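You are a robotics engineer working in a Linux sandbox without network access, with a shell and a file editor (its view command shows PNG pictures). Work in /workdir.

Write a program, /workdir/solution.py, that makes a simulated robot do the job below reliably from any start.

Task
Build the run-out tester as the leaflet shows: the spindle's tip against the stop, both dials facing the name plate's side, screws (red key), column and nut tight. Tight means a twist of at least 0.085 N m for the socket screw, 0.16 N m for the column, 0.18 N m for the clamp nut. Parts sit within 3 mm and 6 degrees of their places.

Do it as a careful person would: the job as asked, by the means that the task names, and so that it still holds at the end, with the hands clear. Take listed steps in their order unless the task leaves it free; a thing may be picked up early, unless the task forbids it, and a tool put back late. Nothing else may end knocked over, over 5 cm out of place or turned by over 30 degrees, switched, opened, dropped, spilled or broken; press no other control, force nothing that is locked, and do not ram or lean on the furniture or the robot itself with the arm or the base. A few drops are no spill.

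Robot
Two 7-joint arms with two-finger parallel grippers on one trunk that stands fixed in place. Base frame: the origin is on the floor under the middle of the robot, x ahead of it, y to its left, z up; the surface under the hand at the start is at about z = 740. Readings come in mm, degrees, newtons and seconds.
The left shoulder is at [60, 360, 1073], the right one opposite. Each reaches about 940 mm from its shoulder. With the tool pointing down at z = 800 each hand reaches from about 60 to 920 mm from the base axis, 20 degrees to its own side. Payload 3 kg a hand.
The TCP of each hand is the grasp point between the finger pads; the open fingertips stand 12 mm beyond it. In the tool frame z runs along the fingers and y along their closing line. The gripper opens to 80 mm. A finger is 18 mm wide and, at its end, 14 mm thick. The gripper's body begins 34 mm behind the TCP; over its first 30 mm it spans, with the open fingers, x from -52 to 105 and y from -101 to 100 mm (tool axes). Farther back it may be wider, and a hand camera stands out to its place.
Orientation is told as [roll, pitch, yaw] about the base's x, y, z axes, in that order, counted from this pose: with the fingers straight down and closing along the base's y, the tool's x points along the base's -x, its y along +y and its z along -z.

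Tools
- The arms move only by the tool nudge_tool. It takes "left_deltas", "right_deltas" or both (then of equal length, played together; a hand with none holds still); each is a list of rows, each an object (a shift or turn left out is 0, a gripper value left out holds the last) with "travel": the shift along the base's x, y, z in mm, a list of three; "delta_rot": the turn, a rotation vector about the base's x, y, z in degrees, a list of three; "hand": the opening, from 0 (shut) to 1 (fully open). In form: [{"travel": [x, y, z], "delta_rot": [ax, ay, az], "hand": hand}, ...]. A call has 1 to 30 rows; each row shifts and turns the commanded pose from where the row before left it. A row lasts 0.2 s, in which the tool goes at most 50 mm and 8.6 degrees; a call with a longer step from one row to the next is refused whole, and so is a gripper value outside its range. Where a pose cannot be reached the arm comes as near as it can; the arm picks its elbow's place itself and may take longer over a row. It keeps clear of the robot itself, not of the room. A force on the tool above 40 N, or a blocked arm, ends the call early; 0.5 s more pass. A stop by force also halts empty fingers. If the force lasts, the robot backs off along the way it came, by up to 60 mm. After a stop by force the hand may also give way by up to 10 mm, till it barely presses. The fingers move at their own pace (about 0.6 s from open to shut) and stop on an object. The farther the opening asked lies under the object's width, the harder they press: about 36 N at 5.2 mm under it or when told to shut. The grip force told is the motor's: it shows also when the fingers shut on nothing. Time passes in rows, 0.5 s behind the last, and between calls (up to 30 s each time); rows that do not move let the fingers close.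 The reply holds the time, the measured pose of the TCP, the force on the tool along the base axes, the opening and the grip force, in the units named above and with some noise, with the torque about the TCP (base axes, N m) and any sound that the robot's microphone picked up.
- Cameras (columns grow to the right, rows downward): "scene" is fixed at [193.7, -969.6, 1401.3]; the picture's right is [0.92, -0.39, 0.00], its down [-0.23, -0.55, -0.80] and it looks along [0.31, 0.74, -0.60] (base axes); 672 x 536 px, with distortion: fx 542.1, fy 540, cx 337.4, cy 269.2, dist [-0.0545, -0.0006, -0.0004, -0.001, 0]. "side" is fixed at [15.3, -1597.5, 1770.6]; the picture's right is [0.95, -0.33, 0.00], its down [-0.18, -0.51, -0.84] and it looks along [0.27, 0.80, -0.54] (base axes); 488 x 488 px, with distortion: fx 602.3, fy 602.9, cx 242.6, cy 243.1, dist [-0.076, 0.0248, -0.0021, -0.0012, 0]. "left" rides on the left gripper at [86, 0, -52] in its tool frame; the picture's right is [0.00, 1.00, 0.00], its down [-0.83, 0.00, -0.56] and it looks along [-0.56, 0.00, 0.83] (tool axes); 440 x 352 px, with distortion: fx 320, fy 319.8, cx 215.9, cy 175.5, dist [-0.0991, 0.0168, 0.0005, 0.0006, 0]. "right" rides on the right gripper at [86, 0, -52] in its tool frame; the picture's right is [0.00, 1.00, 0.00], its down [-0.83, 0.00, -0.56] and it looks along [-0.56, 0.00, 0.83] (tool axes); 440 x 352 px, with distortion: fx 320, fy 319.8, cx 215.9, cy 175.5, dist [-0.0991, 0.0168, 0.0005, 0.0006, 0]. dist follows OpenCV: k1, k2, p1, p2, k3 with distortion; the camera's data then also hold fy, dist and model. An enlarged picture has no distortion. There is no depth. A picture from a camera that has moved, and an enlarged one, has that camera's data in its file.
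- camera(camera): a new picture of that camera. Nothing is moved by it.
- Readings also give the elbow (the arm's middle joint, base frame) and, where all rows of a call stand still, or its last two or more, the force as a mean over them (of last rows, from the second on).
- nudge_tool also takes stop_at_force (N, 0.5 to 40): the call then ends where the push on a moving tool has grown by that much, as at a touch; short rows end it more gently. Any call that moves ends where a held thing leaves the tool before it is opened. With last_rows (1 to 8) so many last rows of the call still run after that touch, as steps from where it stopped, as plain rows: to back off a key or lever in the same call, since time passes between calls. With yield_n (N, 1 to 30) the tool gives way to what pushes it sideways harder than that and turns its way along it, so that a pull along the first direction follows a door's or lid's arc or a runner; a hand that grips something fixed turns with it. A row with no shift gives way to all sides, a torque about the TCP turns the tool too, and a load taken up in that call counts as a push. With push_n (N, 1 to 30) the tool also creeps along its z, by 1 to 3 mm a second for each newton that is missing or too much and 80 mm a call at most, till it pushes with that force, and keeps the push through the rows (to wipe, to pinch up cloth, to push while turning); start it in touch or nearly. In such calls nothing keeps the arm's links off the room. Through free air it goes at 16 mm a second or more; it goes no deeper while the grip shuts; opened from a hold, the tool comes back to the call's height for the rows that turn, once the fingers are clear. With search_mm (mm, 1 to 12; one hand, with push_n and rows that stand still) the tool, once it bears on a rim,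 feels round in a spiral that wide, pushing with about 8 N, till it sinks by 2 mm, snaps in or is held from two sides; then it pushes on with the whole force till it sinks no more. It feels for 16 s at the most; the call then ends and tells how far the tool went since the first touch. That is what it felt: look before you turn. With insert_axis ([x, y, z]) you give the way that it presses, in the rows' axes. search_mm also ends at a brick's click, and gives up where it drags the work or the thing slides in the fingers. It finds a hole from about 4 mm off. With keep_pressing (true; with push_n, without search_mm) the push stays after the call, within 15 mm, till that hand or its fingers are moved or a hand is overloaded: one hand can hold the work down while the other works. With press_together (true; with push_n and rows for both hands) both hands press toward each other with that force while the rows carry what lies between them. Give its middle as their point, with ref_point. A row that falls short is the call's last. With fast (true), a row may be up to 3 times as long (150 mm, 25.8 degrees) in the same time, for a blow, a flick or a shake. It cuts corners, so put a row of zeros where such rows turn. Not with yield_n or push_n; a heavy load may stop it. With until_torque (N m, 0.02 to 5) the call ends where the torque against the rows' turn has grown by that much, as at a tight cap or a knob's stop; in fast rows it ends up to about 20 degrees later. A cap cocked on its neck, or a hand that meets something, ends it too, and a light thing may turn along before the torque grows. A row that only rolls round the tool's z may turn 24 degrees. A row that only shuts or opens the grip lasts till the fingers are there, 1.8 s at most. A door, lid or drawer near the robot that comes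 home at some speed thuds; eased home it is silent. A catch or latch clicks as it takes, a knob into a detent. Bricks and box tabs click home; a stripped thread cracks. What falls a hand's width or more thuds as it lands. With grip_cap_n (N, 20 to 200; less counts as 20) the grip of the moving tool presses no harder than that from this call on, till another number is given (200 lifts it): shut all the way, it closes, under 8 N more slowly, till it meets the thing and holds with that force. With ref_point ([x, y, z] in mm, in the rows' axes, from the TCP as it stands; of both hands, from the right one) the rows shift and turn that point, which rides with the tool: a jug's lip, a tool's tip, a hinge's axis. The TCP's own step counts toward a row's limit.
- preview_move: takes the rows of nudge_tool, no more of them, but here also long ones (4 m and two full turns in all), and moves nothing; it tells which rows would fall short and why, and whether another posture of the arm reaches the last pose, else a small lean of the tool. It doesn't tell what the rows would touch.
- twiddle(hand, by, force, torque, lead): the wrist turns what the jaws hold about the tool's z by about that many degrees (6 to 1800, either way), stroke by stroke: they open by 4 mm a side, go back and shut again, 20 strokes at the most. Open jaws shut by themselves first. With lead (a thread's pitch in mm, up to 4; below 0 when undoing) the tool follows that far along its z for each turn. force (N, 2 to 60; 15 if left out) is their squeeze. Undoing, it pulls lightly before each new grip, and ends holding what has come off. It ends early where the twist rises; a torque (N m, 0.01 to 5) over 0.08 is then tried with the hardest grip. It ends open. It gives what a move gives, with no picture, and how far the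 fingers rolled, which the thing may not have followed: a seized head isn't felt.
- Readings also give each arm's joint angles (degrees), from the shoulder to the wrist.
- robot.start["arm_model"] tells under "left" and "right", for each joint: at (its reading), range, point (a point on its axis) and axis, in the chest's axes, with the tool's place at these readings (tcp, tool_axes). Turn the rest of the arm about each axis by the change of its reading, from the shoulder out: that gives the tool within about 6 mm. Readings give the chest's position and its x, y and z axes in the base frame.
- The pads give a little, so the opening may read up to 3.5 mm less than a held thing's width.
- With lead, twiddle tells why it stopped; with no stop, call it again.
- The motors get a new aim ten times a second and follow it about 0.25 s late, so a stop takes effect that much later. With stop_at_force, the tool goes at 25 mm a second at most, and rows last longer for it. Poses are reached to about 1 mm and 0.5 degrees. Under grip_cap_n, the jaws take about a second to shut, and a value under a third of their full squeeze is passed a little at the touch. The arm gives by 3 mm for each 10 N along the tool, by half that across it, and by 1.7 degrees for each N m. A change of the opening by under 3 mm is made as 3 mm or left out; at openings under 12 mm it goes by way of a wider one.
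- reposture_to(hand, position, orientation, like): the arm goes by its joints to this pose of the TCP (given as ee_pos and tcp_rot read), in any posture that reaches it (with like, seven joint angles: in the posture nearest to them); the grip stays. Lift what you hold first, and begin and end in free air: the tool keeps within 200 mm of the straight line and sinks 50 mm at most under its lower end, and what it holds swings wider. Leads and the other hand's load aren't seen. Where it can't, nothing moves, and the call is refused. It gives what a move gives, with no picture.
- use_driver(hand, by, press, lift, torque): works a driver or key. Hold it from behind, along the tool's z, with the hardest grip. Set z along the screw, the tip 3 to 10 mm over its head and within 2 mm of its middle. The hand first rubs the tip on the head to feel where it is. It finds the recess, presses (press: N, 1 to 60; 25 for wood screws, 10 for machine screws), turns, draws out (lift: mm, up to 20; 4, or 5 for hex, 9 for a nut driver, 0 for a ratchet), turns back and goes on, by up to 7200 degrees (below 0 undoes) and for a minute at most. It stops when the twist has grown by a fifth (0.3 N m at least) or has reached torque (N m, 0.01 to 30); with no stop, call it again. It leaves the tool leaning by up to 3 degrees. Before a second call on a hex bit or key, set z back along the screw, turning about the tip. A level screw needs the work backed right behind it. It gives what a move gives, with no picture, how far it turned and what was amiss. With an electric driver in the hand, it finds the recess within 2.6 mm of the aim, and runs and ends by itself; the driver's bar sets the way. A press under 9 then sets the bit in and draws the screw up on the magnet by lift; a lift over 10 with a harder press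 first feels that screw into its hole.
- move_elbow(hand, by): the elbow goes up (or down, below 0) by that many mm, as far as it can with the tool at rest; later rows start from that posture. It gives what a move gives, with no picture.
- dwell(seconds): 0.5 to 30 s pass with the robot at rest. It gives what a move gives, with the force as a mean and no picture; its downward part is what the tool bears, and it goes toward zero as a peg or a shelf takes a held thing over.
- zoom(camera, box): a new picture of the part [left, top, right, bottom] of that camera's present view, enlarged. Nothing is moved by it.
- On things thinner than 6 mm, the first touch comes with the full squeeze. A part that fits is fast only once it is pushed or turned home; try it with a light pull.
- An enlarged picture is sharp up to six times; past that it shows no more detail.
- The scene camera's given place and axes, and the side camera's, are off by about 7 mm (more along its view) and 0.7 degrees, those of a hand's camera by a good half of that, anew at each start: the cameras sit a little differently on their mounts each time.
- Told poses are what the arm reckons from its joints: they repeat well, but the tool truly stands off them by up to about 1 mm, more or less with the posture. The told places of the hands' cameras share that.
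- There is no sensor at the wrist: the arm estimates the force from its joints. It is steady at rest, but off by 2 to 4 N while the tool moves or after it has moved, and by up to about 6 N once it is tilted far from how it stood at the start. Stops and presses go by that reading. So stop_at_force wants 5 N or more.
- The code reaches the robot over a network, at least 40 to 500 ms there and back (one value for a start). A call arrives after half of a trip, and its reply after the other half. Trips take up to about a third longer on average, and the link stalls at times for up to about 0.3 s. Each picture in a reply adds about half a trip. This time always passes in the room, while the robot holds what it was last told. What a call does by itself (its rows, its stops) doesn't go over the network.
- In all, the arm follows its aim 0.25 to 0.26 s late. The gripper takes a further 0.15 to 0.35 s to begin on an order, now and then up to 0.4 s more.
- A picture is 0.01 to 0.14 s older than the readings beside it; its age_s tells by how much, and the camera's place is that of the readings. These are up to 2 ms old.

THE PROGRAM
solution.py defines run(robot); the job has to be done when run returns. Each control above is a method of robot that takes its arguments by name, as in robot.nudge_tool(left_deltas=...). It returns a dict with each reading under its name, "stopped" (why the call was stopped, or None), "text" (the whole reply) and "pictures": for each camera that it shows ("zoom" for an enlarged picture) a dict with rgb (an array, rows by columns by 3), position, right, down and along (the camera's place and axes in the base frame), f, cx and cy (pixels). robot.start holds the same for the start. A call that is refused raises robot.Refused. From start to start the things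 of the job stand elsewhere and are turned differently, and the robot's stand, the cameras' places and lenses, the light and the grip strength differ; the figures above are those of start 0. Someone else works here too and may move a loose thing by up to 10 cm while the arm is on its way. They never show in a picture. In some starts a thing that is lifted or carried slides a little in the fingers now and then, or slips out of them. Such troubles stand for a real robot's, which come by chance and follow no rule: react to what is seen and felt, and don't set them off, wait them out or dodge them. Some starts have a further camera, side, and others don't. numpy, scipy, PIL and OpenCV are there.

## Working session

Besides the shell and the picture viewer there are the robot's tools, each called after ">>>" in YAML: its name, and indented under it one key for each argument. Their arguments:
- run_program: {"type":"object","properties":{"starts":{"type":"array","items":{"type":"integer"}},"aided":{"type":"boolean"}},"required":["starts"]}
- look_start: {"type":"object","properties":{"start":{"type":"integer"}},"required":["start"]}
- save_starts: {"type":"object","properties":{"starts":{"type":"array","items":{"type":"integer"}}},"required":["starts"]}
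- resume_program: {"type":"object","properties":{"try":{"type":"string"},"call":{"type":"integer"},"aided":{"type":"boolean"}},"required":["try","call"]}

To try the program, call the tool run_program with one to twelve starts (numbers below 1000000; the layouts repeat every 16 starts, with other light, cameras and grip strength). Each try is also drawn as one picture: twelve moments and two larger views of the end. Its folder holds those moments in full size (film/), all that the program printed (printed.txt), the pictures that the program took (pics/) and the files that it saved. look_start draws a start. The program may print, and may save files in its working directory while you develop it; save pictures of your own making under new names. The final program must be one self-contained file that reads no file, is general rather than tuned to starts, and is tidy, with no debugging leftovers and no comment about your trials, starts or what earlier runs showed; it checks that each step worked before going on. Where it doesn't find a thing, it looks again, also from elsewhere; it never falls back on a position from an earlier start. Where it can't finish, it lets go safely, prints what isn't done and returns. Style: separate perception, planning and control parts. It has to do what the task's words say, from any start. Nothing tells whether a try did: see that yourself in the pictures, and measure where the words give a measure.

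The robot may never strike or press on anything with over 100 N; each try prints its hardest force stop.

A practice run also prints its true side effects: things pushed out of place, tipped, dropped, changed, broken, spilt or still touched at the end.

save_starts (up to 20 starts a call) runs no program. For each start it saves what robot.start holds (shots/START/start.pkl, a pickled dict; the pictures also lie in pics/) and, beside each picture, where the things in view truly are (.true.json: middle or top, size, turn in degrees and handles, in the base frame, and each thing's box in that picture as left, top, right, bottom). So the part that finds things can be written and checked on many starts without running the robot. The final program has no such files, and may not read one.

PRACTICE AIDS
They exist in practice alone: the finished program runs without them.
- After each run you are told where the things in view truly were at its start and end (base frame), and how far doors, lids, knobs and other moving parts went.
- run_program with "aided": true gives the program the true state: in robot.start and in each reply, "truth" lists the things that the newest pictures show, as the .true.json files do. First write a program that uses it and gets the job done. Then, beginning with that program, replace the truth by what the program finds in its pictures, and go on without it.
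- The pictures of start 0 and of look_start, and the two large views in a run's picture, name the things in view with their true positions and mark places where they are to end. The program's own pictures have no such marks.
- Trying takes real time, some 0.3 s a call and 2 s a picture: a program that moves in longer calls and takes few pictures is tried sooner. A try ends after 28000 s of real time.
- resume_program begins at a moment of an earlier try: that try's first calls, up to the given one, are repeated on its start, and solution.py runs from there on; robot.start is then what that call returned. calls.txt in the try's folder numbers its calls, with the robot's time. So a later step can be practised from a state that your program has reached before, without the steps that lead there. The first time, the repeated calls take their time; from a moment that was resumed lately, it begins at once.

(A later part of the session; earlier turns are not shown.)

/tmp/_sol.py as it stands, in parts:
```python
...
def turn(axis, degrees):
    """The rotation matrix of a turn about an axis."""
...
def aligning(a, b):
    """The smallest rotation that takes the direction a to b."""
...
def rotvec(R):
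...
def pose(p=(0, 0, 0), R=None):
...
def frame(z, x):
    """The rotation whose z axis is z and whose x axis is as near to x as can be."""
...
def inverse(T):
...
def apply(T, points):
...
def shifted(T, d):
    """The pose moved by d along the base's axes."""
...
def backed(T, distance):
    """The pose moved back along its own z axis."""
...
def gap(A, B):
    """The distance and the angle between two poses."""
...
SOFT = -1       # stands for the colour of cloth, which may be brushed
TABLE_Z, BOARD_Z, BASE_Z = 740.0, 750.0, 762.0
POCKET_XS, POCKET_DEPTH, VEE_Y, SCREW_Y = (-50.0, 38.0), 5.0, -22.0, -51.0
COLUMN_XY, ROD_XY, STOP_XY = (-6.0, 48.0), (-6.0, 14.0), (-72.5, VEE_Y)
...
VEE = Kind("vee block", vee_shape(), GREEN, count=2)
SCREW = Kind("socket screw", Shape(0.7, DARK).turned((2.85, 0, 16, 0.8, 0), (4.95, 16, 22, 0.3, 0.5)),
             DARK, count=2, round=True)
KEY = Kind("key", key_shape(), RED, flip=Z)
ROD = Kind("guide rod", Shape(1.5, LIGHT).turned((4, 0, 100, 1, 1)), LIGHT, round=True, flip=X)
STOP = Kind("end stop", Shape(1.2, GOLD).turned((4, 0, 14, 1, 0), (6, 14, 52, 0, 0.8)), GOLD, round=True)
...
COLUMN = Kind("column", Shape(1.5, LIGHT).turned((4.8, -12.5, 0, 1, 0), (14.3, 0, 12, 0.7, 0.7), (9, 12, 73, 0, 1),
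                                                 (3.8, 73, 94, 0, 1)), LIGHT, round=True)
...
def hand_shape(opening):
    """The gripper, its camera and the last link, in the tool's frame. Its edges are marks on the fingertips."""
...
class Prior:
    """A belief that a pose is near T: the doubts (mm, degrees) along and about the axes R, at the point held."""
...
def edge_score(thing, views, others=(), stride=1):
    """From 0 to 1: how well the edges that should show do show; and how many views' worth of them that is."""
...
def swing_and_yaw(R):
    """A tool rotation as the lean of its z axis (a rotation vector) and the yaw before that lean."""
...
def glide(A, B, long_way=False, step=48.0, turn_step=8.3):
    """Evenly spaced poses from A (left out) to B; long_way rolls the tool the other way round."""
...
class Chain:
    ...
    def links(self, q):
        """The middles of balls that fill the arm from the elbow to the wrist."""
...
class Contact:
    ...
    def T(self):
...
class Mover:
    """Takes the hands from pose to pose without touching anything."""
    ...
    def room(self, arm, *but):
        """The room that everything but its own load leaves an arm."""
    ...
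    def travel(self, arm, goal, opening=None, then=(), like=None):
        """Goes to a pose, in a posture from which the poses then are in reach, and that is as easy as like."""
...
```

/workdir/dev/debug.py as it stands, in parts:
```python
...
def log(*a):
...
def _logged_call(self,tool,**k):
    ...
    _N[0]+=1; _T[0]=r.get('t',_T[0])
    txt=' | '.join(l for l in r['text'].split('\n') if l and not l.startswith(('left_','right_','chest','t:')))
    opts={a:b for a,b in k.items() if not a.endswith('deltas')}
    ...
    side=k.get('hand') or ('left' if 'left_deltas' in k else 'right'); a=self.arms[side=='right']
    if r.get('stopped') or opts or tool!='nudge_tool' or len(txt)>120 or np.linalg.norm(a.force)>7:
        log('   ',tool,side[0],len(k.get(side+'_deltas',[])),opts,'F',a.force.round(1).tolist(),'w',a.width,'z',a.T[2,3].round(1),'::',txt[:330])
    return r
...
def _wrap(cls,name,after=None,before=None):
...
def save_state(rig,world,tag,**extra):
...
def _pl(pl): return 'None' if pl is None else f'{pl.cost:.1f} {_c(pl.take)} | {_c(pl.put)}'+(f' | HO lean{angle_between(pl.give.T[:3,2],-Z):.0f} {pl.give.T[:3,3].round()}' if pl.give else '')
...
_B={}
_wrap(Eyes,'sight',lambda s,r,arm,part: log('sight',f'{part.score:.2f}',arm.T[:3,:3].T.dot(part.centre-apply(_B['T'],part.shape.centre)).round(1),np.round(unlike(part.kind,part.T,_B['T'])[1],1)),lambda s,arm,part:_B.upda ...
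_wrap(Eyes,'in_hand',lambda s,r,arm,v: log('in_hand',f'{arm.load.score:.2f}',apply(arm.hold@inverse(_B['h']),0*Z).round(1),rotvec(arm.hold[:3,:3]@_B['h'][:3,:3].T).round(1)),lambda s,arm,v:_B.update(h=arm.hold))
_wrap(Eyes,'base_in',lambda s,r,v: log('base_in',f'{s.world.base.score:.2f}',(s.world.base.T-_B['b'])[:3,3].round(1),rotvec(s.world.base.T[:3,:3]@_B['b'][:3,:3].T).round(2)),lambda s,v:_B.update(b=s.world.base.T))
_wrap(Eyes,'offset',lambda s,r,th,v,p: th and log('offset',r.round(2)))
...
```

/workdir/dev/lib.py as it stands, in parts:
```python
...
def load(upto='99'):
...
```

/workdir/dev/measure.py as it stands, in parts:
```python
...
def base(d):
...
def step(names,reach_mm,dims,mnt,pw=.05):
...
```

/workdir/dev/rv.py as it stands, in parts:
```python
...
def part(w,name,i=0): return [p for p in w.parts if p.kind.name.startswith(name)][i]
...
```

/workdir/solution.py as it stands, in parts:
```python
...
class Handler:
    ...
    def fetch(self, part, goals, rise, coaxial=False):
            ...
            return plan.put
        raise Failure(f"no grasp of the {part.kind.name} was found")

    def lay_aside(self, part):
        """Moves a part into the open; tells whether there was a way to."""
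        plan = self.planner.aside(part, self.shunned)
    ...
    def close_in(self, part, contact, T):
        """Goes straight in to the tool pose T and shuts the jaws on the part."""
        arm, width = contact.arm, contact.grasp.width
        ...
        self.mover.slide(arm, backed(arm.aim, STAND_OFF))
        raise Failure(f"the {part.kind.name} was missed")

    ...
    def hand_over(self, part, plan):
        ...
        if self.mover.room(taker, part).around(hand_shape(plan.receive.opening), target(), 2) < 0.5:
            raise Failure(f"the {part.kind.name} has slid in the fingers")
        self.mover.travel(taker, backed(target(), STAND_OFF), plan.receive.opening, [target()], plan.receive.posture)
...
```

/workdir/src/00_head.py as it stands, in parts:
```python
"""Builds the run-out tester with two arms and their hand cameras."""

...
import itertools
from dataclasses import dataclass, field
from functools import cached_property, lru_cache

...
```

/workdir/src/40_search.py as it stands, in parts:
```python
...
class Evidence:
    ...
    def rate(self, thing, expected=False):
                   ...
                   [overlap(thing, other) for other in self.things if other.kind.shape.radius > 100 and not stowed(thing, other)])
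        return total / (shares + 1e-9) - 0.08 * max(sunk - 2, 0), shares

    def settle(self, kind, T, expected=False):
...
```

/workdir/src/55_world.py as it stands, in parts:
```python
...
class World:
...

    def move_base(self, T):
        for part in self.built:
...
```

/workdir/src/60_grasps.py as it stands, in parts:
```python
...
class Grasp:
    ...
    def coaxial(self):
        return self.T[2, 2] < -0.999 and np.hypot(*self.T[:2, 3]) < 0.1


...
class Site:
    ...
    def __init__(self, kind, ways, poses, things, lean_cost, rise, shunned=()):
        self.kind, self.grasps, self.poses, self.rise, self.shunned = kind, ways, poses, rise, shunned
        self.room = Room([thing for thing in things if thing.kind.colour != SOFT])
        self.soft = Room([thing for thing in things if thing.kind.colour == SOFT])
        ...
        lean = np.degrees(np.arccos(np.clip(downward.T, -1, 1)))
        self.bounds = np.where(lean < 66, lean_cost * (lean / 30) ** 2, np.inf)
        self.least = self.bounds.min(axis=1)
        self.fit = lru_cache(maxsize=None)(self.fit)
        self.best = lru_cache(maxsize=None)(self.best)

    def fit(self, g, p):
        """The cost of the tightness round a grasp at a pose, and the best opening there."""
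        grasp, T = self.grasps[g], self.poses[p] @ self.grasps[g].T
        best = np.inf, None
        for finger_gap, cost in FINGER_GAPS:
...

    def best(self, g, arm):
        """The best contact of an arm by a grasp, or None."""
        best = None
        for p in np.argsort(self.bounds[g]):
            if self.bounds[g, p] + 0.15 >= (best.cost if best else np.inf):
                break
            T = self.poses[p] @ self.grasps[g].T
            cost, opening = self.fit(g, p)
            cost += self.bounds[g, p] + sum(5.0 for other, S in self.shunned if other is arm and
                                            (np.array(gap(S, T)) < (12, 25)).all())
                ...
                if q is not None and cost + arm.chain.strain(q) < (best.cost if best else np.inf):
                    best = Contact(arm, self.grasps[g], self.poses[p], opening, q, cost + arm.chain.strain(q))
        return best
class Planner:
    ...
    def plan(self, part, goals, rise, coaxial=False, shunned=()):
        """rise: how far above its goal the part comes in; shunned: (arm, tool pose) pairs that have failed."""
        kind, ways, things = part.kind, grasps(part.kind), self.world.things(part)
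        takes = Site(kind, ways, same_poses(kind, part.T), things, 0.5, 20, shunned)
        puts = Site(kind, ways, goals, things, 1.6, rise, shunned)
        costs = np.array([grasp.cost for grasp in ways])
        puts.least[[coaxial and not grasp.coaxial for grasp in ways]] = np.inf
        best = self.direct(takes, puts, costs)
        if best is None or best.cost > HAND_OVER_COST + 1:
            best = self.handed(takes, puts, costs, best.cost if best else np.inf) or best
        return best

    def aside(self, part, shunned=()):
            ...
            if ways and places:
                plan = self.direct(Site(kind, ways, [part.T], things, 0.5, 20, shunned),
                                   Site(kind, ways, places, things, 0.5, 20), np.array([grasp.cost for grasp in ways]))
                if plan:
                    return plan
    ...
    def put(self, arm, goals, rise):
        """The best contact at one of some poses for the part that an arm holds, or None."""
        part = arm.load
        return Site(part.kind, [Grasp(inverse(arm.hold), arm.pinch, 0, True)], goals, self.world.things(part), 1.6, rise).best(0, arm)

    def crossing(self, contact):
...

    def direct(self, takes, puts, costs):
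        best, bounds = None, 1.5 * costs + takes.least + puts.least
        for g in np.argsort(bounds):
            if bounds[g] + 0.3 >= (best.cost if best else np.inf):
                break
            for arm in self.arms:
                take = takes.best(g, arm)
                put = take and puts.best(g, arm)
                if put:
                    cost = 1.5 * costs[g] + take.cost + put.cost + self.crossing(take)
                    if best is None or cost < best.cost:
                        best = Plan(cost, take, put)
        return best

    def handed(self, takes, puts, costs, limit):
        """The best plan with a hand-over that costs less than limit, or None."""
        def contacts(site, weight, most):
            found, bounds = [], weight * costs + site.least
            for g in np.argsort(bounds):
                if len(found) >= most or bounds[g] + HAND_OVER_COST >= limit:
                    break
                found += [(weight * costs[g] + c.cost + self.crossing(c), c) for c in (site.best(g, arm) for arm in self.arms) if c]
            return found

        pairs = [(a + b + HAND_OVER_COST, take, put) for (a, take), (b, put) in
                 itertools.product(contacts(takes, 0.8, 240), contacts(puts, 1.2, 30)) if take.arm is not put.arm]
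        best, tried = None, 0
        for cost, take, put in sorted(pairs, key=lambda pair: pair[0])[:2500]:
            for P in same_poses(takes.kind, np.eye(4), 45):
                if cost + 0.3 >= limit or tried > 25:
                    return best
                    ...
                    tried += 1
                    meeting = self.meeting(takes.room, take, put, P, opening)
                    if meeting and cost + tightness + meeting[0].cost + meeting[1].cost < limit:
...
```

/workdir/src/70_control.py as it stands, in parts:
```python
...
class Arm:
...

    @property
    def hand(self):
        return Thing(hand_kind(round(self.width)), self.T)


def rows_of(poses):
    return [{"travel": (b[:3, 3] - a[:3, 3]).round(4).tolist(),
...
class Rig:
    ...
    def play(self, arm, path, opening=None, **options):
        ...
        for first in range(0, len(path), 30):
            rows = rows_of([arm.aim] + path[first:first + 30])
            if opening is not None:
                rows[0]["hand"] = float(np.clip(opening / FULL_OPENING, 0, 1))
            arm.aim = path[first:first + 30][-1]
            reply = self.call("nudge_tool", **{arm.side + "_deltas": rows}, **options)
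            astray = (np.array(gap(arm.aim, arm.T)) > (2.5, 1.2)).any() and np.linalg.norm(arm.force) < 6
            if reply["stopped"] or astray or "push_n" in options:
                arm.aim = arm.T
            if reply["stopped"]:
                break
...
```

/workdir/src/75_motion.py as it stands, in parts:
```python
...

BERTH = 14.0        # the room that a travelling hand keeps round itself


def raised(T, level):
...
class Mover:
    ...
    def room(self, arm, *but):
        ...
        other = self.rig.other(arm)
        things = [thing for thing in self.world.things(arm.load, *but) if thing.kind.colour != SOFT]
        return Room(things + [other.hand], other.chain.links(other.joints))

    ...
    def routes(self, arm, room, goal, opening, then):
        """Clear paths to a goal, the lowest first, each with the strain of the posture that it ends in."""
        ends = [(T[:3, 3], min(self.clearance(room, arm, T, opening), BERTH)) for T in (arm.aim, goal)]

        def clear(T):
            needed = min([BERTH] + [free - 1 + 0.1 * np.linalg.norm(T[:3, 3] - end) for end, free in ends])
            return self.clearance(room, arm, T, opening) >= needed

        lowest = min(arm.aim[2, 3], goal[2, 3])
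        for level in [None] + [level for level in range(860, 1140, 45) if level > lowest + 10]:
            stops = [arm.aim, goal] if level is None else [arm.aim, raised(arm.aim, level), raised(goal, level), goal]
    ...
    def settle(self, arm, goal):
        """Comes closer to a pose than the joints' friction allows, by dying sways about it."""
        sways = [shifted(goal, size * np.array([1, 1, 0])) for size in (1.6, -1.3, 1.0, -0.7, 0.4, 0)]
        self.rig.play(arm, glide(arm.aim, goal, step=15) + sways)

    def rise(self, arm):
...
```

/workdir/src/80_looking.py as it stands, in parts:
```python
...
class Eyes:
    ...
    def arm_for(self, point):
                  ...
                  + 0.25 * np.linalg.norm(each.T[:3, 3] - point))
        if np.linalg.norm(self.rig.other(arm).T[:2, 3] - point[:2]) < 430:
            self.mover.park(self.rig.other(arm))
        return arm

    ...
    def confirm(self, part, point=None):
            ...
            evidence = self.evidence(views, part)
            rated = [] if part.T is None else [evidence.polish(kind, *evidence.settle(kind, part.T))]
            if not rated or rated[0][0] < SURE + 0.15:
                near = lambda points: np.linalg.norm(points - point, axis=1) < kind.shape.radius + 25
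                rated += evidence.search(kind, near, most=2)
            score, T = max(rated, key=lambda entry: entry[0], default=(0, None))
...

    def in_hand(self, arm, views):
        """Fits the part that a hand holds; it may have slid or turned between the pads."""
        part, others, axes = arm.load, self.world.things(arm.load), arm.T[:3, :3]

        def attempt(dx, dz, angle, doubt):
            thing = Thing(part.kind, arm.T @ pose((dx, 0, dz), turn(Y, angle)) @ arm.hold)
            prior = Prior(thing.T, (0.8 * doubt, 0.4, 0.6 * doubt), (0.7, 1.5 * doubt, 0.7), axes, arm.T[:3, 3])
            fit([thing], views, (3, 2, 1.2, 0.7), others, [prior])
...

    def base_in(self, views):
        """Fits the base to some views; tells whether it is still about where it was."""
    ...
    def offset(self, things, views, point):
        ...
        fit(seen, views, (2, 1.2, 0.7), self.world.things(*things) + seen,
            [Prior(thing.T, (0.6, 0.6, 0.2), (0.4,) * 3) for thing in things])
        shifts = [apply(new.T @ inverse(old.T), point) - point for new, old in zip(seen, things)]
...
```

```bash
cd /workdir && python - <<'EOF'
def sub(p,*pairs):
    s=open(p).read()
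    for a,b in pairs:
        assert a in s,(p,a)
        s=s.replace(a,b)
    open(p,'w').write(s)
open('dev/edit.py','w').write('''def sub(p,*pairs):
    s=open(p).read()
    for a,b in pairs:
        assert s.count(a)==1,(p,s.count(a),a)
        s=s.replace(a,b)
    open(p,'w').write(s)
''')
sub('src/70_control.py',
('''            rows = rows_of([arm.aim] + path[first:first + 30])
''','''            poses = [arm.aim] + path[first:first + 30]
            rows = rows_of(poses)
'''),
('''            arm.aim = path[first:first + 30][-1]
''','''            arm.aim = poses[-1]
'''),
('''            if reply["stopped"] or astray or "push_n" in options:
                arm.aim = arm.T
''','''            if "on the row's line" in reply["text"]:
                arm.aim = min((T for a, b in zip(poses, poses[1:]) for T in [a] + glide(a, b, step=0.2, turn_step=0.5)),
                              key=lambda T: sum(gap(T, arm.T)))
            elif reply["stopped"] or astray or "push_n" in options:
                arm.aim = arm.T
'''))
sub('src/75_motion.py',
('''BERTH = 14.0        # the room that a travelling hand keeps round itself
''','''BERTH = 14.0        # the room that a travelling hand keeps round itself
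CRUISE_Z = 812.0    # it stays above this height, and so above any lying part that has not been seen
'''),
('''        things = [thing for thing in self.world.things(arm.load, *but) if thing.kind.colour != SOFT]
        return Room(things + [other.hand], other.chain.links(other.joints))''',
'''        things = [thing for thing in self.world.things(arm.load, *but) if thing.kind.colour != SOFT]
        return Room(things + self.world.unseen() + [other.hand], other.chain.links(other.joints))'''),
('''        ends = [(T[:3, 3], min(self.clearance(room, arm, T, opening), BERTH)) for T in (arm.aim, goal)]

        def clear(T):
            needed = min([BERTH] + [free - 1 + 0.1 * np.linalg.norm(T[:3, 3] - end) for end, free in ends])
            return self.clearance(room, arm, T, opening) >= needed
''','''        ends = [(T, min(self.clearance(room, arm, T, opening) - 1, 3.0)) for T in (arm.aim, goal)]
        corners = np.vstack([hand_shape(opening).corners] + ([apply(arm.hold, arm.load.shape.corners)] if arm.load else []))

        def clear(T):
            away = [np.linalg.norm(T[:2, 3] - end[:2, 3]) + gap(T, end)[1] for end, _ in ends]
            needed = min([BERTH] + [free + 0.25 * distance for distance, (_, free) in zip(away, ends)])
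            return (min(away) < 40 or apply(T, corners)[:, 2].min() > CRUISE_Z) and \\
                self.clearance(room, arm, T, opening) >= needed
'''),
('''range(860, 1140, 45)''','''range(830, 1140, 35)'''),
('''        """Comes closer to a pose than the joints' friction allows, by dying sways about it."""
        sways = [shifted(goal, size * np.array([1, 1, 0])) for size in (1.6, -1.3, 1.0, -0.7, 0.4, 0)]
        self.rig.play(arm, glide(arm.aim, goal, step=15) + sways)
''','''        """Comes down to a pose, and on the way makes up for what the arm stands off its aim."""
        for rise in (3, 0):
            lag = arm.aim @ inverse(arm.T)
            self.slide(arm, shifted(lag @ goal, rise * Z), 6.0)
'''))
sub('src/55_world.py',
('''    def move_base(self, T):''','''    def unseen(self):
        """Stand-ins, in their holders, for the parts whose place is not known."""
        return [Thing(part.kind, T) for part in self.parts if part.T is None for T in self.holders(part.kind)]

    def move_base(self, T):'''))
sub('src/40_search.py',
('''        return total / (shares + 1e-9) - 0.08 * max(sunk - 2, 0), shares
''','''        afloat = 0 if expected else min([apply(thing.T, thing.shape.corners)[:, 2].min() - TABLE_Z] +
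                                        [-overlap(thing, other) for other in self.things])
        return total / (shares + 1e-9) - 0.08 * max(sunk - 2, 0) - 0.04 * np.clip(afloat - 5, 0, 15), shares
'''))
sub('src/80_looking.py',
('''        if np.linalg.norm(self.rig.other(arm).T[:2, 3] - point[:2]) < 430:
            self.mover.park(self.rig.other(arm))
''','''        self.mover.park(self.rig.other(arm))
'''),
('''            rated = [] if part.T is None else [evidence.polish(kind, *evidence.settle(kind, part.T))]
''','''            rated = [] if part.T is None else [evidence.polish(kind, *evidence.settle(kind, part.T))]
            rated += [(score + 0.15, T) for score, T in (evidence.settle(kind, T, True) for T in world.holders(kind)
                                                         if unlike(kind, T, pose(point - kind.shape.centre))[0] < 15)]
'''))
EOF
grep -n "overlap" src/*.py | head -20
```

```text
src/40_search.py:291:                   [overlap(thing, other) for other in self.things if other.kind.shape.radius > 100 and not stowed(thing, other)])
src/40_search.py:293:                                        [-overlap(thing, other) for other in self.things])
src/40_search.py:343:            pool = [(self.rate(Thing(k, P))[0] if overlap(Thing(k, P), thing) > -10 else s, k, P) for s, k, P in pool
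src/40_search.py:344:                    if k in wanted and overlap(Thing(k, P), thing) < 3]
src/40_search.py:349:def overlap(thing, other):
src/85_handling.py:29:                                    key=lambda other: -overlap(other, part))[:2]
```

```bash
cd /workdir && python - <<'EOF'
import sys; sys.path.insert(0,'dev'); from edit import sub
sub('src/80_looking.py',
("if unlike(kind, T, pose(point - kind.shape.centre))[0] < 15)]","if np.linalg.norm(apply(T, kind.shape.centre) - point) < 15)]"),
('''            prior = Prior(thing.T, (0.8 * doubt, 0.4, 0.6 * doubt), (0.7, 1.5 * doubt, 0.7), axes, arm.T[:3, 3])''',
 '''            prior = Prior(thing.T, (0.8 * doubt, 0.2, 0.6 * doubt), (0.3, 1.5 * doubt, 0.3), axes, arm.T[:3, 3])'''),
('''            [Prior(thing.T, (0.6, 0.6, 0.2), (0.4,) * 3) for thing in things])''','''            [Prior(thing.T, (0.8, 0.8, 0.3), (0.6,) * 3) for thing in things])'''))
sub('src/60_grasps.py',
('''        kind, ways, things = part.kind, grasps(part.kind), self.world.things(part)
        takes = Site(kind, ways, same_poses(kind, part.T), things, 0.5, 20, shunned)
        puts = Site(kind, ways, goals, things, 1.6, rise, shunned)
        costs = np.array([grasp.cost for grasp in ways])
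        puts.least[[coaxial and not grasp.coaxial for grasp in ways]] = np.inf
        best = self.direct(takes, puts, costs)
        if best is None or best.cost > HAND_OVER_COST + 1:
            best = self.handed(takes, puts, costs, best.cost if best else np.inf) or best
        return best
''','''        takes = Site(part.kind, grasps(part.kind), same_poses(part.kind, part.T), self.world.things(part), 0.5, 20, shunned)
        puts = self.puts(part, goals, rise, coaxial)
        best = self.direct(takes, puts)
        if best is None or best.cost > HAND_OVER_COST + 1:
            limit = best.cost if best else np.inf
            best = self.handed(self.contacts(takes, 0.8, 240, limit), puts, limit) or best
        return best

    def pass_on(self, arm, goals, rise, coaxial):
        """A plan in which an arm hands the part that it holds to the other, or None."""
        held = Contact(arm, Grasp(inverse(arm.hold), arm.pinch, 0), arm.load.T, arm.pinch + 7, arm.joints, 0)
        return self.handed([(0, held)], self.puts(arm.load, goals, rise, coaxial), np.inf)

    def puts(self, part, goals, rise, coaxial):
        ways = [grasp for grasp in grasps(part.kind) if grasp.coaxial or not coaxial]
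        return Site(part.kind, ways, goals, self.world.things(part), 1.6, rise)
'''),
('''                plan = self.direct(Site(kind, ways, [part.T], things, 0.5, 20, shunned),
                                   Site(kind, ways, places, things, 0.5, 20), np.array([grasp.cost for grasp in ways]))
''','''                plan = self.direct(Site(kind, ways, [part.T], things, 0.5, 20, shunned), Site(kind, ways, places, things, 0.5, 20))
'''),
('''    def direct(self, takes, puts, costs):
        best, bounds = None, 1.5 * costs + takes.least + puts.least
        for g in np.argsort(bounds):
            if bounds[g] + 0.3 >= (best.cost if best else np.inf):
                break
            for arm in self.arms:
                take = takes.best(g, arm)
                put = take and puts.best(g, arm)
                if put:
                    cost = 1.5 * costs[g] + take.cost + put.cost + self.crossing(take)
                    if best is None or cost < best.cost:
                        best = Plan(cost, take, put)
        return best

    def handed(self, takes, puts, costs, limit):
        """The best plan with a hand-over that costs less than limit, or None."""
        def contacts(site, weight, most):
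            found, bounds = [], weight * costs + site.least
            for g in np.argsort(bounds):
                if len(found) >= most or bounds[g] + HAND_OVER_COST >= limit:
                    break
                found += [(weight * costs[g] + c.cost + self.crossing(c), c) for c in (site.best(g, arm) for arm in self.arms) if c]
            return found

        pairs = [(a + b + HAND_OVER_COST, take, put) for (a, take), (b, put) in
                 itertools.product(contacts(takes, 0.8, 240), contacts(puts, 1.2, 30)) if take.arm is not put.arm]
        best, tried = None, 0
        for cost, take, put in sorted(pairs, key=lambda pair: pair[0])[:2500]:
            for P in same_poses(takes.kind, np.eye(4), 45):
''','''    def direct(self, takes, puts):
        """The best plan in which one hand takes and puts the part, or None."""
        bound = lambda grasp: 1.5 * grasp.cost + takes.least[grasp] + puts.least[grasp]
        best = None
        for grasp in sorted(puts.least, key=bound):
            if bound(grasp) + 0.3 >= (best.cost if best else np.inf):
                break
            for arm in self.arms:
                take = takes.best(grasp, arm)
                put = take and puts.best(grasp, arm)
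                if put:
                    cost = 1.5 * grasp.cost + take.cost + put.cost + self.crossing(take)
                    if best is None or cost < best.cost:
                        best = Plan(cost, take, put)
        return best

    def contacts(self, site, weight, most, limit):
        """The best contacts at a site for a hand-over, with their costs; the grasp's own counts by weight."""
        bound = lambda grasp: weight * grasp.cost + site.least[grasp]
        found = []
        for grasp in sorted(site.least, key=bound):
            if len(found) >= most or bound(grasp) + HAND_OVER_COST >= limit:
                break
            found += [(weight * grasp.cost + c.cost + self.crossing(c), c) for c in (site.best(grasp, arm) for arm in self.arms) if c]
        return found

    def handed(self, takes, puts, limit):
        """The best plan with a hand-over from one of the rated contacts takes that costs less than limit, or None."""
        pairs = [(a + b + HAND_OVER_COST, take, put) for (a, take), (b, put) in
                 itertools.product(takes, self.contacts(puts, 1.2, 30 + 150 // max(len(takes), 1), limit)) if take.arm is not put.arm]
        best, tried = None, 0
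        for cost, take, put in sorted(pairs, key=lambda pair: pair[0])[:2500]:
            for P in same_poses(puts.kind, np.eye(4), 45):
'''),
("meeting = self.meeting(takes.room, take, put, P, opening)","meeting = self.meeting(puts.room, take, put, P, opening)"),
('''        self.kind, self.grasps, self.poses, self.rise, self.shunned = kind, ways, poses, rise, shunned
''','''        self.kind, self.poses, self.rise, self.shunned = kind, poses, rise, shunned
'''),
('''        self.bounds = np.where(lean < 66, lean_cost * (lean / 30) ** 2, np.inf)
        self.least = self.bounds.min(axis=1)
''','''        self.bounds = dict(zip(ways, np.where(lean < 66, lean_cost * (lean / 30) ** 2, np.inf)))
        self.least = {grasp: bounds.min() for grasp, bounds in self.bounds.items()}
'''),
('''    def fit(self, g, p):
        """The cost of the tightness round a grasp at a pose, and the best opening there."""
        grasp, T = self.grasps[g], self.poses[p] @ self.grasps[g].T
''','''    def fit(self, grasp, p):
        """The cost of the tightness round a grasp at the pose number p, and the best opening there."""
        T = self.poses[p] @ grasp.T
'''),
('''    def best(self, g, arm):
        """The best contact of an arm by a grasp, or None."""
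        best = None
        for p in np.argsort(self.bounds[g]):
            if self.bounds[g, p] + 0.15 >= (best.cost if best else np.inf):
                break
            T = self.poses[p] @ self.grasps[g].T
            cost, opening = self.fit(g, p)
            cost += self.bounds[g, p] + sum(''','''    def best(self, grasp, arm):
        """The best contact of an arm by a grasp, or None."""
        best, bounds = None, self.bounds[grasp]
        for p in np.argsort(bounds):
            if bounds[p] + 0.15 >= (best.cost if best else np.inf):
                break
            T = self.poses[p] @ grasp.T
            cost, opening = self.fit(grasp, p)
            cost += bounds[p] + sum('''),
("best = Contact(arm, self.grasps[g], self.poses[p]","best = Contact(arm, grasp, self.poses[p]"),
('''        part = arm.load
        return Site(part.kind, [Grasp(inverse(arm.hold), arm.pinch, 0, True)], goals, self.world.things(part), 1.6, rise).best(0, arm)
''','''        part, grasp = arm.load, Grasp(inverse(arm.hold), arm.pinch, 0, True)
        return Site(part.kind, [grasp], goals, self.world.things(part), 1.6, rise).best(grasp, arm)
'''),
('''        return self.T[2, 2] < -0.999 and np.hypot(*self.T[:2, 3]) < 0.1
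''','''        return self.T[2, 2] < -0.9985 and np.hypot(*self.T[:2, 3]) < 2.5
'''))
EOF
sed -n 118,135p src/60_grasps.py
```

```text
    receive: Contact = None


class Site:
    """The ways in which the hands can get at a part in any of some poses. They are worked out when asked for."""

    def __init__(self, kind, ways, poses, things, lean_cost, rise, shunned=()):
        self.kind, self.poses, self.rise, self.shunned = kind, poses, rise, shunned
        self.room = Room([thing for thing in things if thing.kind.colour != SOFT])
        self.soft = Room([thing for thing in things if thing.kind.colour == SOFT])
        downward = -np.array(poses)[:, 2, :3] @ np.array([grasp.T[:3, 2] for grasp in ways]).T
        lean = np.degrees(np.arccos(np.clip(downward.T, -1, 1)))
        self.bounds = dict(zip(ways, np.where(lean < 66, lean_cost * (lean / 30) ** 2, np.inf)))
        self.least = {grasp: bounds.min() for grasp, bounds in self.bounds.items()}
        self.fit = lru_cache(maxsize=None)(self.fit)
        self.best = lru_cache(maxsize=None)(self.best)

    def fit(self, grasp, p):
```

```bash
cd /workdir && cat > src/85_handling.py <<'EOF'
# ======================================================================================
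# Control: taking parts, passing them from hand to hand, and laying them down
# ======================================================================================

AWKWARD = 9.0       # a plan that costs more is worth laying the part in the open first


class Handler:
    def __init__(self, rig, world, mover, eyes):
        self.rig, self.world, self.mover, self.eyes = rig, world, mover, eyes
        self.planner = Planner(world, rig.arms)
        self.shunned = []

    def fetch(self, part, goals, rise, coaxial=False):
        """Gets a part into a hand that can put it at one of the goals, and returns that hand's arm."""
        for arm in self.rig.arms:
            if arm.load is part:
                if (arm.grasp.coaxial or not coaxial) and self.planner.put(arm, goals, rise):
                    return arm
                plan = self.planner.pass_on(arm, goals, rise, coaxial)
                if plan:
                    return self.hand_over(part, plan)
            if arm.load:
                self.put_down(arm)
        plan = self.uncover(part, goals, rise, coaxial)
        self.pick(part, plan.take)
        return self.hand_over(part, plan) if plan.give else plan.take.arm

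    def uncover(self, part, goals, rise, coaxial):
        """Finds a part and moves what is in the way, or the part itself, till there is a good plan for it."""
        moved = []
        while len(moved) < 5:
            self.eyes.locate(part)
            others = [other for other in self.world.loose() if other.T is not None and other not in moved + [part]
                      and other.kind is not KEY]
            on_top = lying_on(part, others)
            if on_top:
                moved.append(on_top[0])
                self.eyes.locate(on_top[0])
                self.lay_aside(on_top[0])
                continue
            plan = self.planner.plan(part, goals, rise, coaxial, self.shunned)
            if plan and (plan.cost < AWKWARD or part in moved):
                return plan
            neighbours = [] if plan else sorted(others, key=lambda other: -overlap(other, part))[:2]
            nuisance = next((each for each in [part] + neighbours if moved.count(each) < 2 and self.lay_aside(each)), None)
            if nuisance:
                moved.append(nuisance)
            elif plan:
                return plan
            else:
                break
        raise Failure(f"no grasp of the {part.kind.name} was found")

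    def lay_aside(self, part):
        """Moves a part into the open; tells whether there was a way to."""
        plan = self.planner.aside(part, self.shunned)
        if plan:
            self.pick(part, plan.take)
            self.lay_down(plan.put)
        return plan is not None

    def pick(self, part, contact):
        arm = contact.arm
        self.mover.park(self.rig.other(arm))
        self.mover.travel(arm, backed(contact.T, STAND_OFF), contact.opening, [contact.T], contact.posture)
        before = part.T
        self.eyes.sight(arm, part)
        self.world.set_down(part)
        self.close_in(part, contact, shifted(contact.T, (part.T @ inverse(before) @ contact.T - contact.T)[:3, 3]))
        self.mover.rise(arm)
        self.check_hold(arm)
        if not contact.grasp.rough:
            self.eyes.in_hand(arm)

    def close_in(self, part, contact, T):
        """Goes straight in to the tool pose T and shuts the jaws on the part."""
        arm, width = contact.arm, contact.grasp.width
        self.mover.slide(arm, backed(T, 22))
        self.mover.slide(arm, shifted(T, (arm.aim[:3, 3] - arm.T[:3, 3]) * (1, 1, 0)), 4.0, 10.0)
        if gap(arm.T, T)[0] < 3:
            self.rig.grip(arm, 0)
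            if (2 if contact.grasp.rough else width - 3.8) < arm.width < width + 2.5:
                missed = apply(inverse(arm.T), T[:3, 3]) * (1, 0, 1)
                arm.pinch = arm.width if contact.grasp.rough else width
                return arm.holds(part, arm.T @ pose(missed) @ inverse(contact.grasp.T))
            self.rig.grip(arm, contact.opening)
        self.shunned.append((arm, contact.T))
        self.mover.slide(arm, backed(arm.aim, STAND_OFF))
        raise Failure(f"the {part.kind.name} was missed")

    def check_hold(self, arm):
        """Raises Failure, and notes where to look for the part, if the hand has lost it."""
        part = arm.load
        if arm.width < max(min(arm.pinch - 4.5, 0.5 * arm.pinch), 1.5):
            arm.holds(None)
            part.T = shifted(part.T, (BOARD_Z + 8 - part.centre[2]) * Z)
            raise Failure(f"the {part.kind.name} has slipped out")

    def hand_over(self, part, plan):
        giver, taker = plan.give.arm, plan.receive.arm
        self.mover.park(taker)
        self.mover.travel(giver, plan.give.T, like=plan.give.posture)
        self.check_hold(giver)
        self.eyes.in_hand(giver)
        target = lambda: part.T @ inverse(plan.give.part_pose) @ plan.receive.T
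        if self.mover.room(taker, part).around(hand_shape(plan.receive.opening), target(), 2) < 0.5:
            raise Failure(f"the {part.kind.name} has slid in the fingers")
        self.mover.travel(taker, backed(target(), STAND_OFF), plan.receive.opening, [target()], plan.receive.posture)
        self.check_hold(giver)
        self.eyes.sight(taker, part)
        giver.holds(part, part.T)
        self.close_in(part, plan.receive, target())
        self.let_go(giver, plan.give.opening)
        self.mover.park(giver)
        self.check_hold(taker)
        self.eyes.in_hand(taker)
        return taker

    def let_go(self, arm, opening):
        self.rig.grip(arm, opening)
        arm.holds(None)
        self.mover.slide(arm, backed(arm.aim, 15), 5.0)
        self.mover.slide(arm, backed(arm.aim, STAND_OFF - 15))

    def lay_down(self, contact):
        arm = contact.arm
        self.mover.travel(arm, shifted(contact.T, 30 * Z), then=[contact.T], like=contact.posture)
        self.mover.slide(arm, shifted(contact.T, 12 * Z))
        self.mover.slide(arm, shifted(contact.T, -0.5 * Z), 2.0, 6.0)
        self.let_go(arm, contact.opening)

    def put_down(self, arm):
        """Lays what a hand holds in the open."""
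        self.mover.park(self.rig.other(arm))
        contact = self.planner.put(arm, resting_places(self.world, arm.load), 20)
        if contact is None:
            raise Failure(f"no place was found for the {arm.load.kind.name}")
        self.lay_down(contact)
EOF
cat > src/88_fitting.py <<'EOF'
# ======================================================================================
# Control: putting parts in, and tightening them
# ======================================================================================

HOVER = 10.0        # how far a part hangs over the first touch while it is looked at


@dataclass(eq=False)
class Seat:
    """Where a part goes, in the base's frame.

    entry: how far it goes down after it could first touch; thread: how far it is then screwed in;
    mates: the kinds of parts that guide it."""
    kind: Kind
    T: np.ndarray
    entry: float
    thread: float = 0.0
    mates: tuple = ()
    part: Thing = None

    @property
    def loose(self):
        """The part's pose before it is screwed in."""
        return shifted(self.T, self.thread * Z)


class Fitter:
    def __init__(self, rig, world, mover, eyes, handler):
        self.rig, self.world, self.mover, self.eyes, self.handler = rig, world, mover, eyes, handler

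    def bring(self, part, fixture, goals, entry, mates=(), coaxial=False):
        """Brings a part over one of some poses in a fixture's frame; returns the contact that puts it there."""
        places = lambda: [fixture.T @ T for T in goals]
        for _ in range(4):
            arm = self.handler.fetch(part, places(), entry + HOVER, coaxial)
            contact = self.handler.planner.put(arm, places(), entry + HOVER)
            if contact is None:
                continue
            self.mover.park(self.rig.other(arm))
            self.mover.travel(arm, shifted(contact.T, (entry + HOVER) * Z), then=[contact.T], like=contact.posture)
            self.handler.check_hold(arm)
            G = self.eyes.line_up(arm, fixture, inverse(fixture.T) @ contact.part_pose, mates)
            if (np.array(gap(G @ inverse(arm.hold), contact.T)) < (4, 3)).all():
                return replace(contact, grasp=arm.grasp, part_pose=G)
        raise Failure(f"the {part.kind.name} could not be brought to its place")

    def lower(self, contact, entry, slack=1.6):
        """Lets a part down to its place, feeling for the way in where it bears on a rim."""
        arm, part = contact.arm, contact.arm.load
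        left = lambda: arm.T[2, 3] - contact.T[2, 3]
        self.mover.settle(arm, shifted(contact.T, (entry + 3) * Z))
        self.mover.slide(arm, shifted(arm.aim, -(left() + 1) * Z), 2.0, 8.0)
        for _ in range(3):
            before = left()
            if before < slack:
                return
            self.rig.play(arm, [arm.aim] * 3, push_n=12, search_mm=4, insert_axis=[0, 0, -1])
            if left() > before - 1:
                break
        if left() > slack:
            self.mover.slide(arm, shifted(arm.aim, (entry + HOVER - left()) * Z), 4.0)
            raise Failure(f"the {part.kind.name} did not go in")

    def release(self, contact, seat):
        """Lets go of a part at its seat and makes sure that it stays there."""
        arm, part = contact.arm, contact.arm.load
        self.handler.let_go(arm, contact.opening)
        if not self.eyes.finds_at(arm, part, contact.part_pose):
            raise Failure(f"the {part.kind.name} does not sit in its place")
        self.world.built.append(part)
        seat.part = part

    def put_in(self, part, seat, coaxial=False):
        mates = [other for other in self.world.built if other.kind in seat.mates]
        contact = self.bring(part, self.world.base, same_poses(part.kind, seat.loose), seat.entry, mates, coaxial)
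        self.lower(contact, seat.entry)
        return contact
EOF
python - <<'EOF'
import sys; sys.path.insert(0,'dev'); from edit import sub
sub('src/00_head.py',("dataclass, field","dataclass, field, replace"))
sub('src/70_control.py',('''    @property
    def hand(self):''','''    @property
    def grasp(self):
        return Grasp(inverse(self.hold), self.pinch, 0, True)

    @property
    def hand(self):'''))
sub('src/60_grasps.py',('''        part, grasp = arm.load, Grasp(inverse(arm.hold), arm.pinch, 0, True)
''','''        part, grasp = arm.load, arm.grasp
'''),("Contact(arm, Grasp(inverse(arm.hold), arm.pinch, 0), arm.load.T","Contact(arm, arm.grasp, arm.load.T"))
s=open('src/80_looking.py').read()
s=s[:s.index("    def base_in(self, views):")]+'''    def refit(self, fixture, views):
        """Fits the base or a board to some close views."""
        world = self.world
        seen, others = Thing(fixture.kind, fixture.T), world.things(fixture)
        fit([seen], views, (4, 2.5, 1.5, 0.8), others, [Prior(seen.T, (1.5, 1.5, 0.5), (0.15, 0.15, 0.6))])
        fixture.score = edge_score(seen, views, others)[0]
        if fixture.score < 0.2:
            raise Failure(f"the {fixture.kind.name} is not where it was")
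        world.move(fixture, seen.T)

    def offset(self, things, views, point):
        """How far some built-in things stand off their places, near a point."""
        seen = [Thing(thing.kind, thing.T) for thing in things]
        fit(seen, views, (2, 1.2, 0.7), self.world.things(*things) + seen,
            [Prior(thing.T, (0.8, 0.8, 0.3), (0.6,) * 3) for thing in things])
        shifts = [apply(new.T @ inverse(old.T), point) - point for new, old in zip(seen, things)]
        return np.mean(shifts, axis=0) * (1, 1, 0)

    def line_up(self, arm, fixture, goal, mates):
        """Looks at a held part and at its goal in a fixture's frame; returns the pose that the part is to take."""
        part = arm.load
        corners = apply(part.T, part.shape.corners)
        foot = corners[corners[:, 2] < corners[:, 2].min() + 3].mean(0) - HOVER * Z
        views = [self.view(arm), self.view(arm, np.vstack([corners, ball(foot, 22)]))]
        self.in_hand(arm, views)
        self.refit(fixture, views)
        G = shifted(fixture.T @ goal, self.offset(mates, views, foot) if mates else 0)
        return pose(G[:3, 3], aligning(part.T[:3, 2], G[:3, 2]) @ part.T[:3, :3]) if part.kind.round else G

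    def finds_at(self, arm, part, T):
        """Whether a part that the hand has just let go of stands at a pose."""
        part.T = T
        views = [self.view(arm, ball(part.centre, part.shape.radius + 8))]
        seen, others = Thing(part.kind, T), self.world.things(part)
        fit([seen], views, (3, 2, 1.2), others, [Prior(T, (1.0,) * 3, (2.0,) * 3)])
        part.score, share = edge_score(seen, views, others)
        distance, angle = unlike(part.kind, seen.T, T)
        return share < 0.2 or (part.score > 0.22 and distance < 3 and angle < 6)
'''
open('src/80_looking.py','w').write(s)
sub('src/80_looking.py',('''    def in_hand(self, arm, views):
        """Fits the part that a hand holds; it may have slid or turned between the pads."""
        part, others, axes = arm.load, self.world.things(arm.load), arm.T[:3, :3]
''','''    def in_hand(self, arm, views=None):
        """Fits the part that a hand holds; it may have slid or turned between the pads."""
        part, others, axes = arm.load, self.world.things(arm.load), arm.T[:3, :3]
        views = views or [self.view(arm, ball(part.centre, part.shape.radius + 6))]
'''))
sub('src/55_world.py',('''    def move_base(self, T):
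        for part in self.built:
            part.T = T @ inverse(self.base.T) @ part.T
        self.base.T = T
''','''    def move(self, fixture, T):
        """Gives a fixture a new pose; what is built on the base goes with it."""
        for part in self.built if fixture is self.base else ():
            part.T = T @ inverse(fixture.T) @ part.T
        fixture.T = T
'''))
sub('dev/debug.py',
("_wrap(Eyes,'in_hand',lambda s,r,arm,v: log","_wrap(Eyes,'in_hand',lambda s,r,arm,v=None: log"),
("lambda s,arm,v:_B.update(h=arm.hold))","lambda s,arm,v=None:_B.update(h=arm.hold))"),
("apply(arm.hold@inverse(_B['h']),0*Z).round(1),","apply(arm.hold@inverse(_B['h']),0*Z).round(1).tolist(),"),
("""_wrap(Eyes,'base_in',lambda s,r,v: log('base_in',f'{s.world.base.score:.2f}',(s.world.base.T-_B['b'])[:3,3].round(1),rotvec(s.world.base.T[:3,:3]@_B['b'][:3,:3].T).round(2)),lambda s,v:_B.update(b=s.world.base.T))""",
"""_wrap(Eyes,'refit',lambda s,r,f,v: log('refit',f'{f.score:.2f}',(f.T-_B['b'])[:3,3].round(1),rotvec(f.T[:3,:3]@_B['b'][:3,:3].T).round(2)),lambda s,f,v:_B.update(b=f.T))
_wrap(Eyes,'finds_at',lambda s,r,arm,part,T: log('finds_at',part.kind.name,r,f'{part.score:.2f}'))
_wrap(Fitter,'lower',lambda s,r,c,*a,**k: log('lowered',(c.arm.T-c.T)[:3,3].round(1),rotvec(c.arm.T[:3,:3]@c.T[:3,:3].T).round(1),'F',c.arm.force.round(1)))
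_wrap(Planner,'pass_on',lambda s,r,arm,*a,**k: log('pass_on',_pl(r)))
np.set_printoptions(suppress=True)"""),
("if l and not l.startswith(('left_','right_','chest','t:')))","if l and not l.startswith(('left_','right_','chest','t:')) and 'joints allow' not in l).replace('the commanded pose now lies on the row\\'s line, as far along as the tool got','').replace('the force on the tool changed by as much as was asked','FORCE').replace('the commanded pose is now the measured one','')"),
("    if r.get('stopped') or opts or tool!='nudge_tool' or len(txt)>120 or np.linalg.norm(a.force)>7:\n        log('   ',tool,side[0],len(k.get(side+'_deltas',[])),opts,'F',a.force.round(1).tolist(),'w',a.width,'z',a.T[2,3].round(1),'::',txt[:330])",
"    if tool=='reposture_to': opts={}\n    if r.get('stopped') or set(opts)-{'stop_at_force'} or tool!='nudge_tool' or txt or np.linalg.norm(a.force)>7:\n        log('   ',tool,side[0],len(k.get(side+'_deltas',[])),opts,'F',a.force.round(1).tolist(),'Tz',a.torque[2],'w',a.width,'z',a.T[2,3].round(1),'yaw',round(swing_and_yaw(a.T[:3,:3])[1]),'::',txt[:600])"))
EOF
cat > dev/x_exp.py <<'EOF'
def run(robot):
    rig,world=Rig(robot),World(); mover=Mover(rig,world); eyes=Eyes(rig,world,mover); h=Handler(rig,world,mover,eyes); f=Fitter(rig,world,mover,eyes,h)
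    def attempt(step):
        for k in range(3):
            try: return step()
            except Failure as e:
                log('FAIL',e)
                for a in rig.arms:
                    if a.load:
                        with contextlib.suppress(Failure): h.check_hold(a)
        raise Failure('gave up')
    def pickpart(kind): return next((a.load for a in rig.arms if a.load and a.load.kind is kind),None) or min(world.loose(kind),key=lambda p:p.T is None)
    def put(seat):
        log('=====',seat.kind.name)
        attempt(lambda: f.release(f.put_in(pickpart(seat.kind),seat),seat))
    try:
        eyes.survey(); save_state(rig,world,'surveyed')
        if int(robot.start['left_ee_pos'][0]*10)%2==0 or MODE=='A':
            pass
        if MODE=='A':
            for x in POCKET_XS: put(Seat(VEE,pose((x,VEE_Y,-5)),5))
            seats=[Seat(SCREW,pose((x,SCREW_Y,-11.6)),14.4,6.6,(VEE,)) for x in POCKET_XS]
            for s in seats: put(s)
            key=world.loose(KEY)[0]; s=seats[0]
            c=attempt(lambda: f.bring(key,world.base,[pose((POCKET_XS[0],SCREW_Y,17),turn(Z,a)) for a in range(0,360,30)],0,[s.part],True)); arm=c.arm
            mover.settle(arm,shifted(c.T,6*Z)); log('hold',arm.hold[:3,3],arm.hold[:3,2]); save_state(rig,world,'key over screw',side=arm.side)
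            for k in range(2):
                rig.work('use_driver',arm,by=3600,press=10,lift=5,torque=0.2); eyes.view(arm,ball(s.part.centre,25))
        else:
            put(Seat(ROD,pose((*ROD_XY,-14)),14)); put(Seat(STOP,pose((*STOP_XY,-14)),14))
            s=Seat(COLUMN,pose((*COLUMN_XY,0)),0,12.5); col=world.loose(COLUMN)[0]
            c=attempt(lambda: f.bring(col,world.base,same_poses(COLUMN,s.loose),0,(),True)); arm=c.arm
            mover.settle(arm,shifted(c.T,4*Z)); log('hold',arm.hold[:3,3],arm.hold[:3,2]); save_state(rig,world,'column over hole',side=arm.side)
            mover.slide(arm,shifted(arm.aim,-12*Z),1.5,8.0); log('left',arm.T[2,3]-c.T[2,3])
            rig.work('twiddle',arm,by=90,force=20,torque=0.3,lead=1.5); eyes.view(arm)
            rig.work('twiddle',arm,by=360,force=20,torque=0.3,lead=1.5); eyes.view(arm)
    except Exception: log(traceback.format_exc())
    log('end MB',resource.getrusage(0).ru_maxrss//1000)
EOF
python - <<'EOF'
import pickle
for n in range(16):
    d=pickle.load(open(f'/workdir/shots/{n}/start.pkl','rb')); print(n,d['left_ee_pos'],end='; ')
EOF
head -3 runs/010_start32/calls.txt; python - <<'EOF'
import pickle
for n in (32,34,39,45):
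    import glob; d=pickle.load(open(glob.glob(f'/workdir/runs/010_start{n}/state*')[0],'rb')); print(n,d['start']['left_ee_pos'])
EOF
```

```text
0 [545.0, 110.5, 1072.7]; 1 [524.4, 353.3, 1023.6]; 2 [523.1, 319.1, 1013.9]; 3 [581.3, 316.0, 1091.0]; 4 [465.1, 327.4, 1050.9]; 5 [488.6, 236.4, 1057.8]; 6 [585.1, 239.5, 1030.6]; 7 [573.8, 221.3, 996.9]; 8 [473.2, 239.1, 1029.9]; 9 [485.5, 233.7, 1068.6]; 10 [493.7, 180.2, 1007.3]; 11 [503.3, 261.8, 1066.0]; 12 [521.3, 308.4, 1016.6]; 13 [472.4, 280.0, 1065.4]; 14 [535.5, 291.7, 1020.8]; 15 [591.0, 250.2, 1036.8]; 1 0.1 s preview_move
2 2.3 s nudge_tool
3 2.3 s camera
32 [407.0, 52.4, 1091.8]
34 [574.5, 281.6, 1061.8]
39 [507.1, 223.5, 1071.7]
45 [615.1, 257.0, 1034.6]
```

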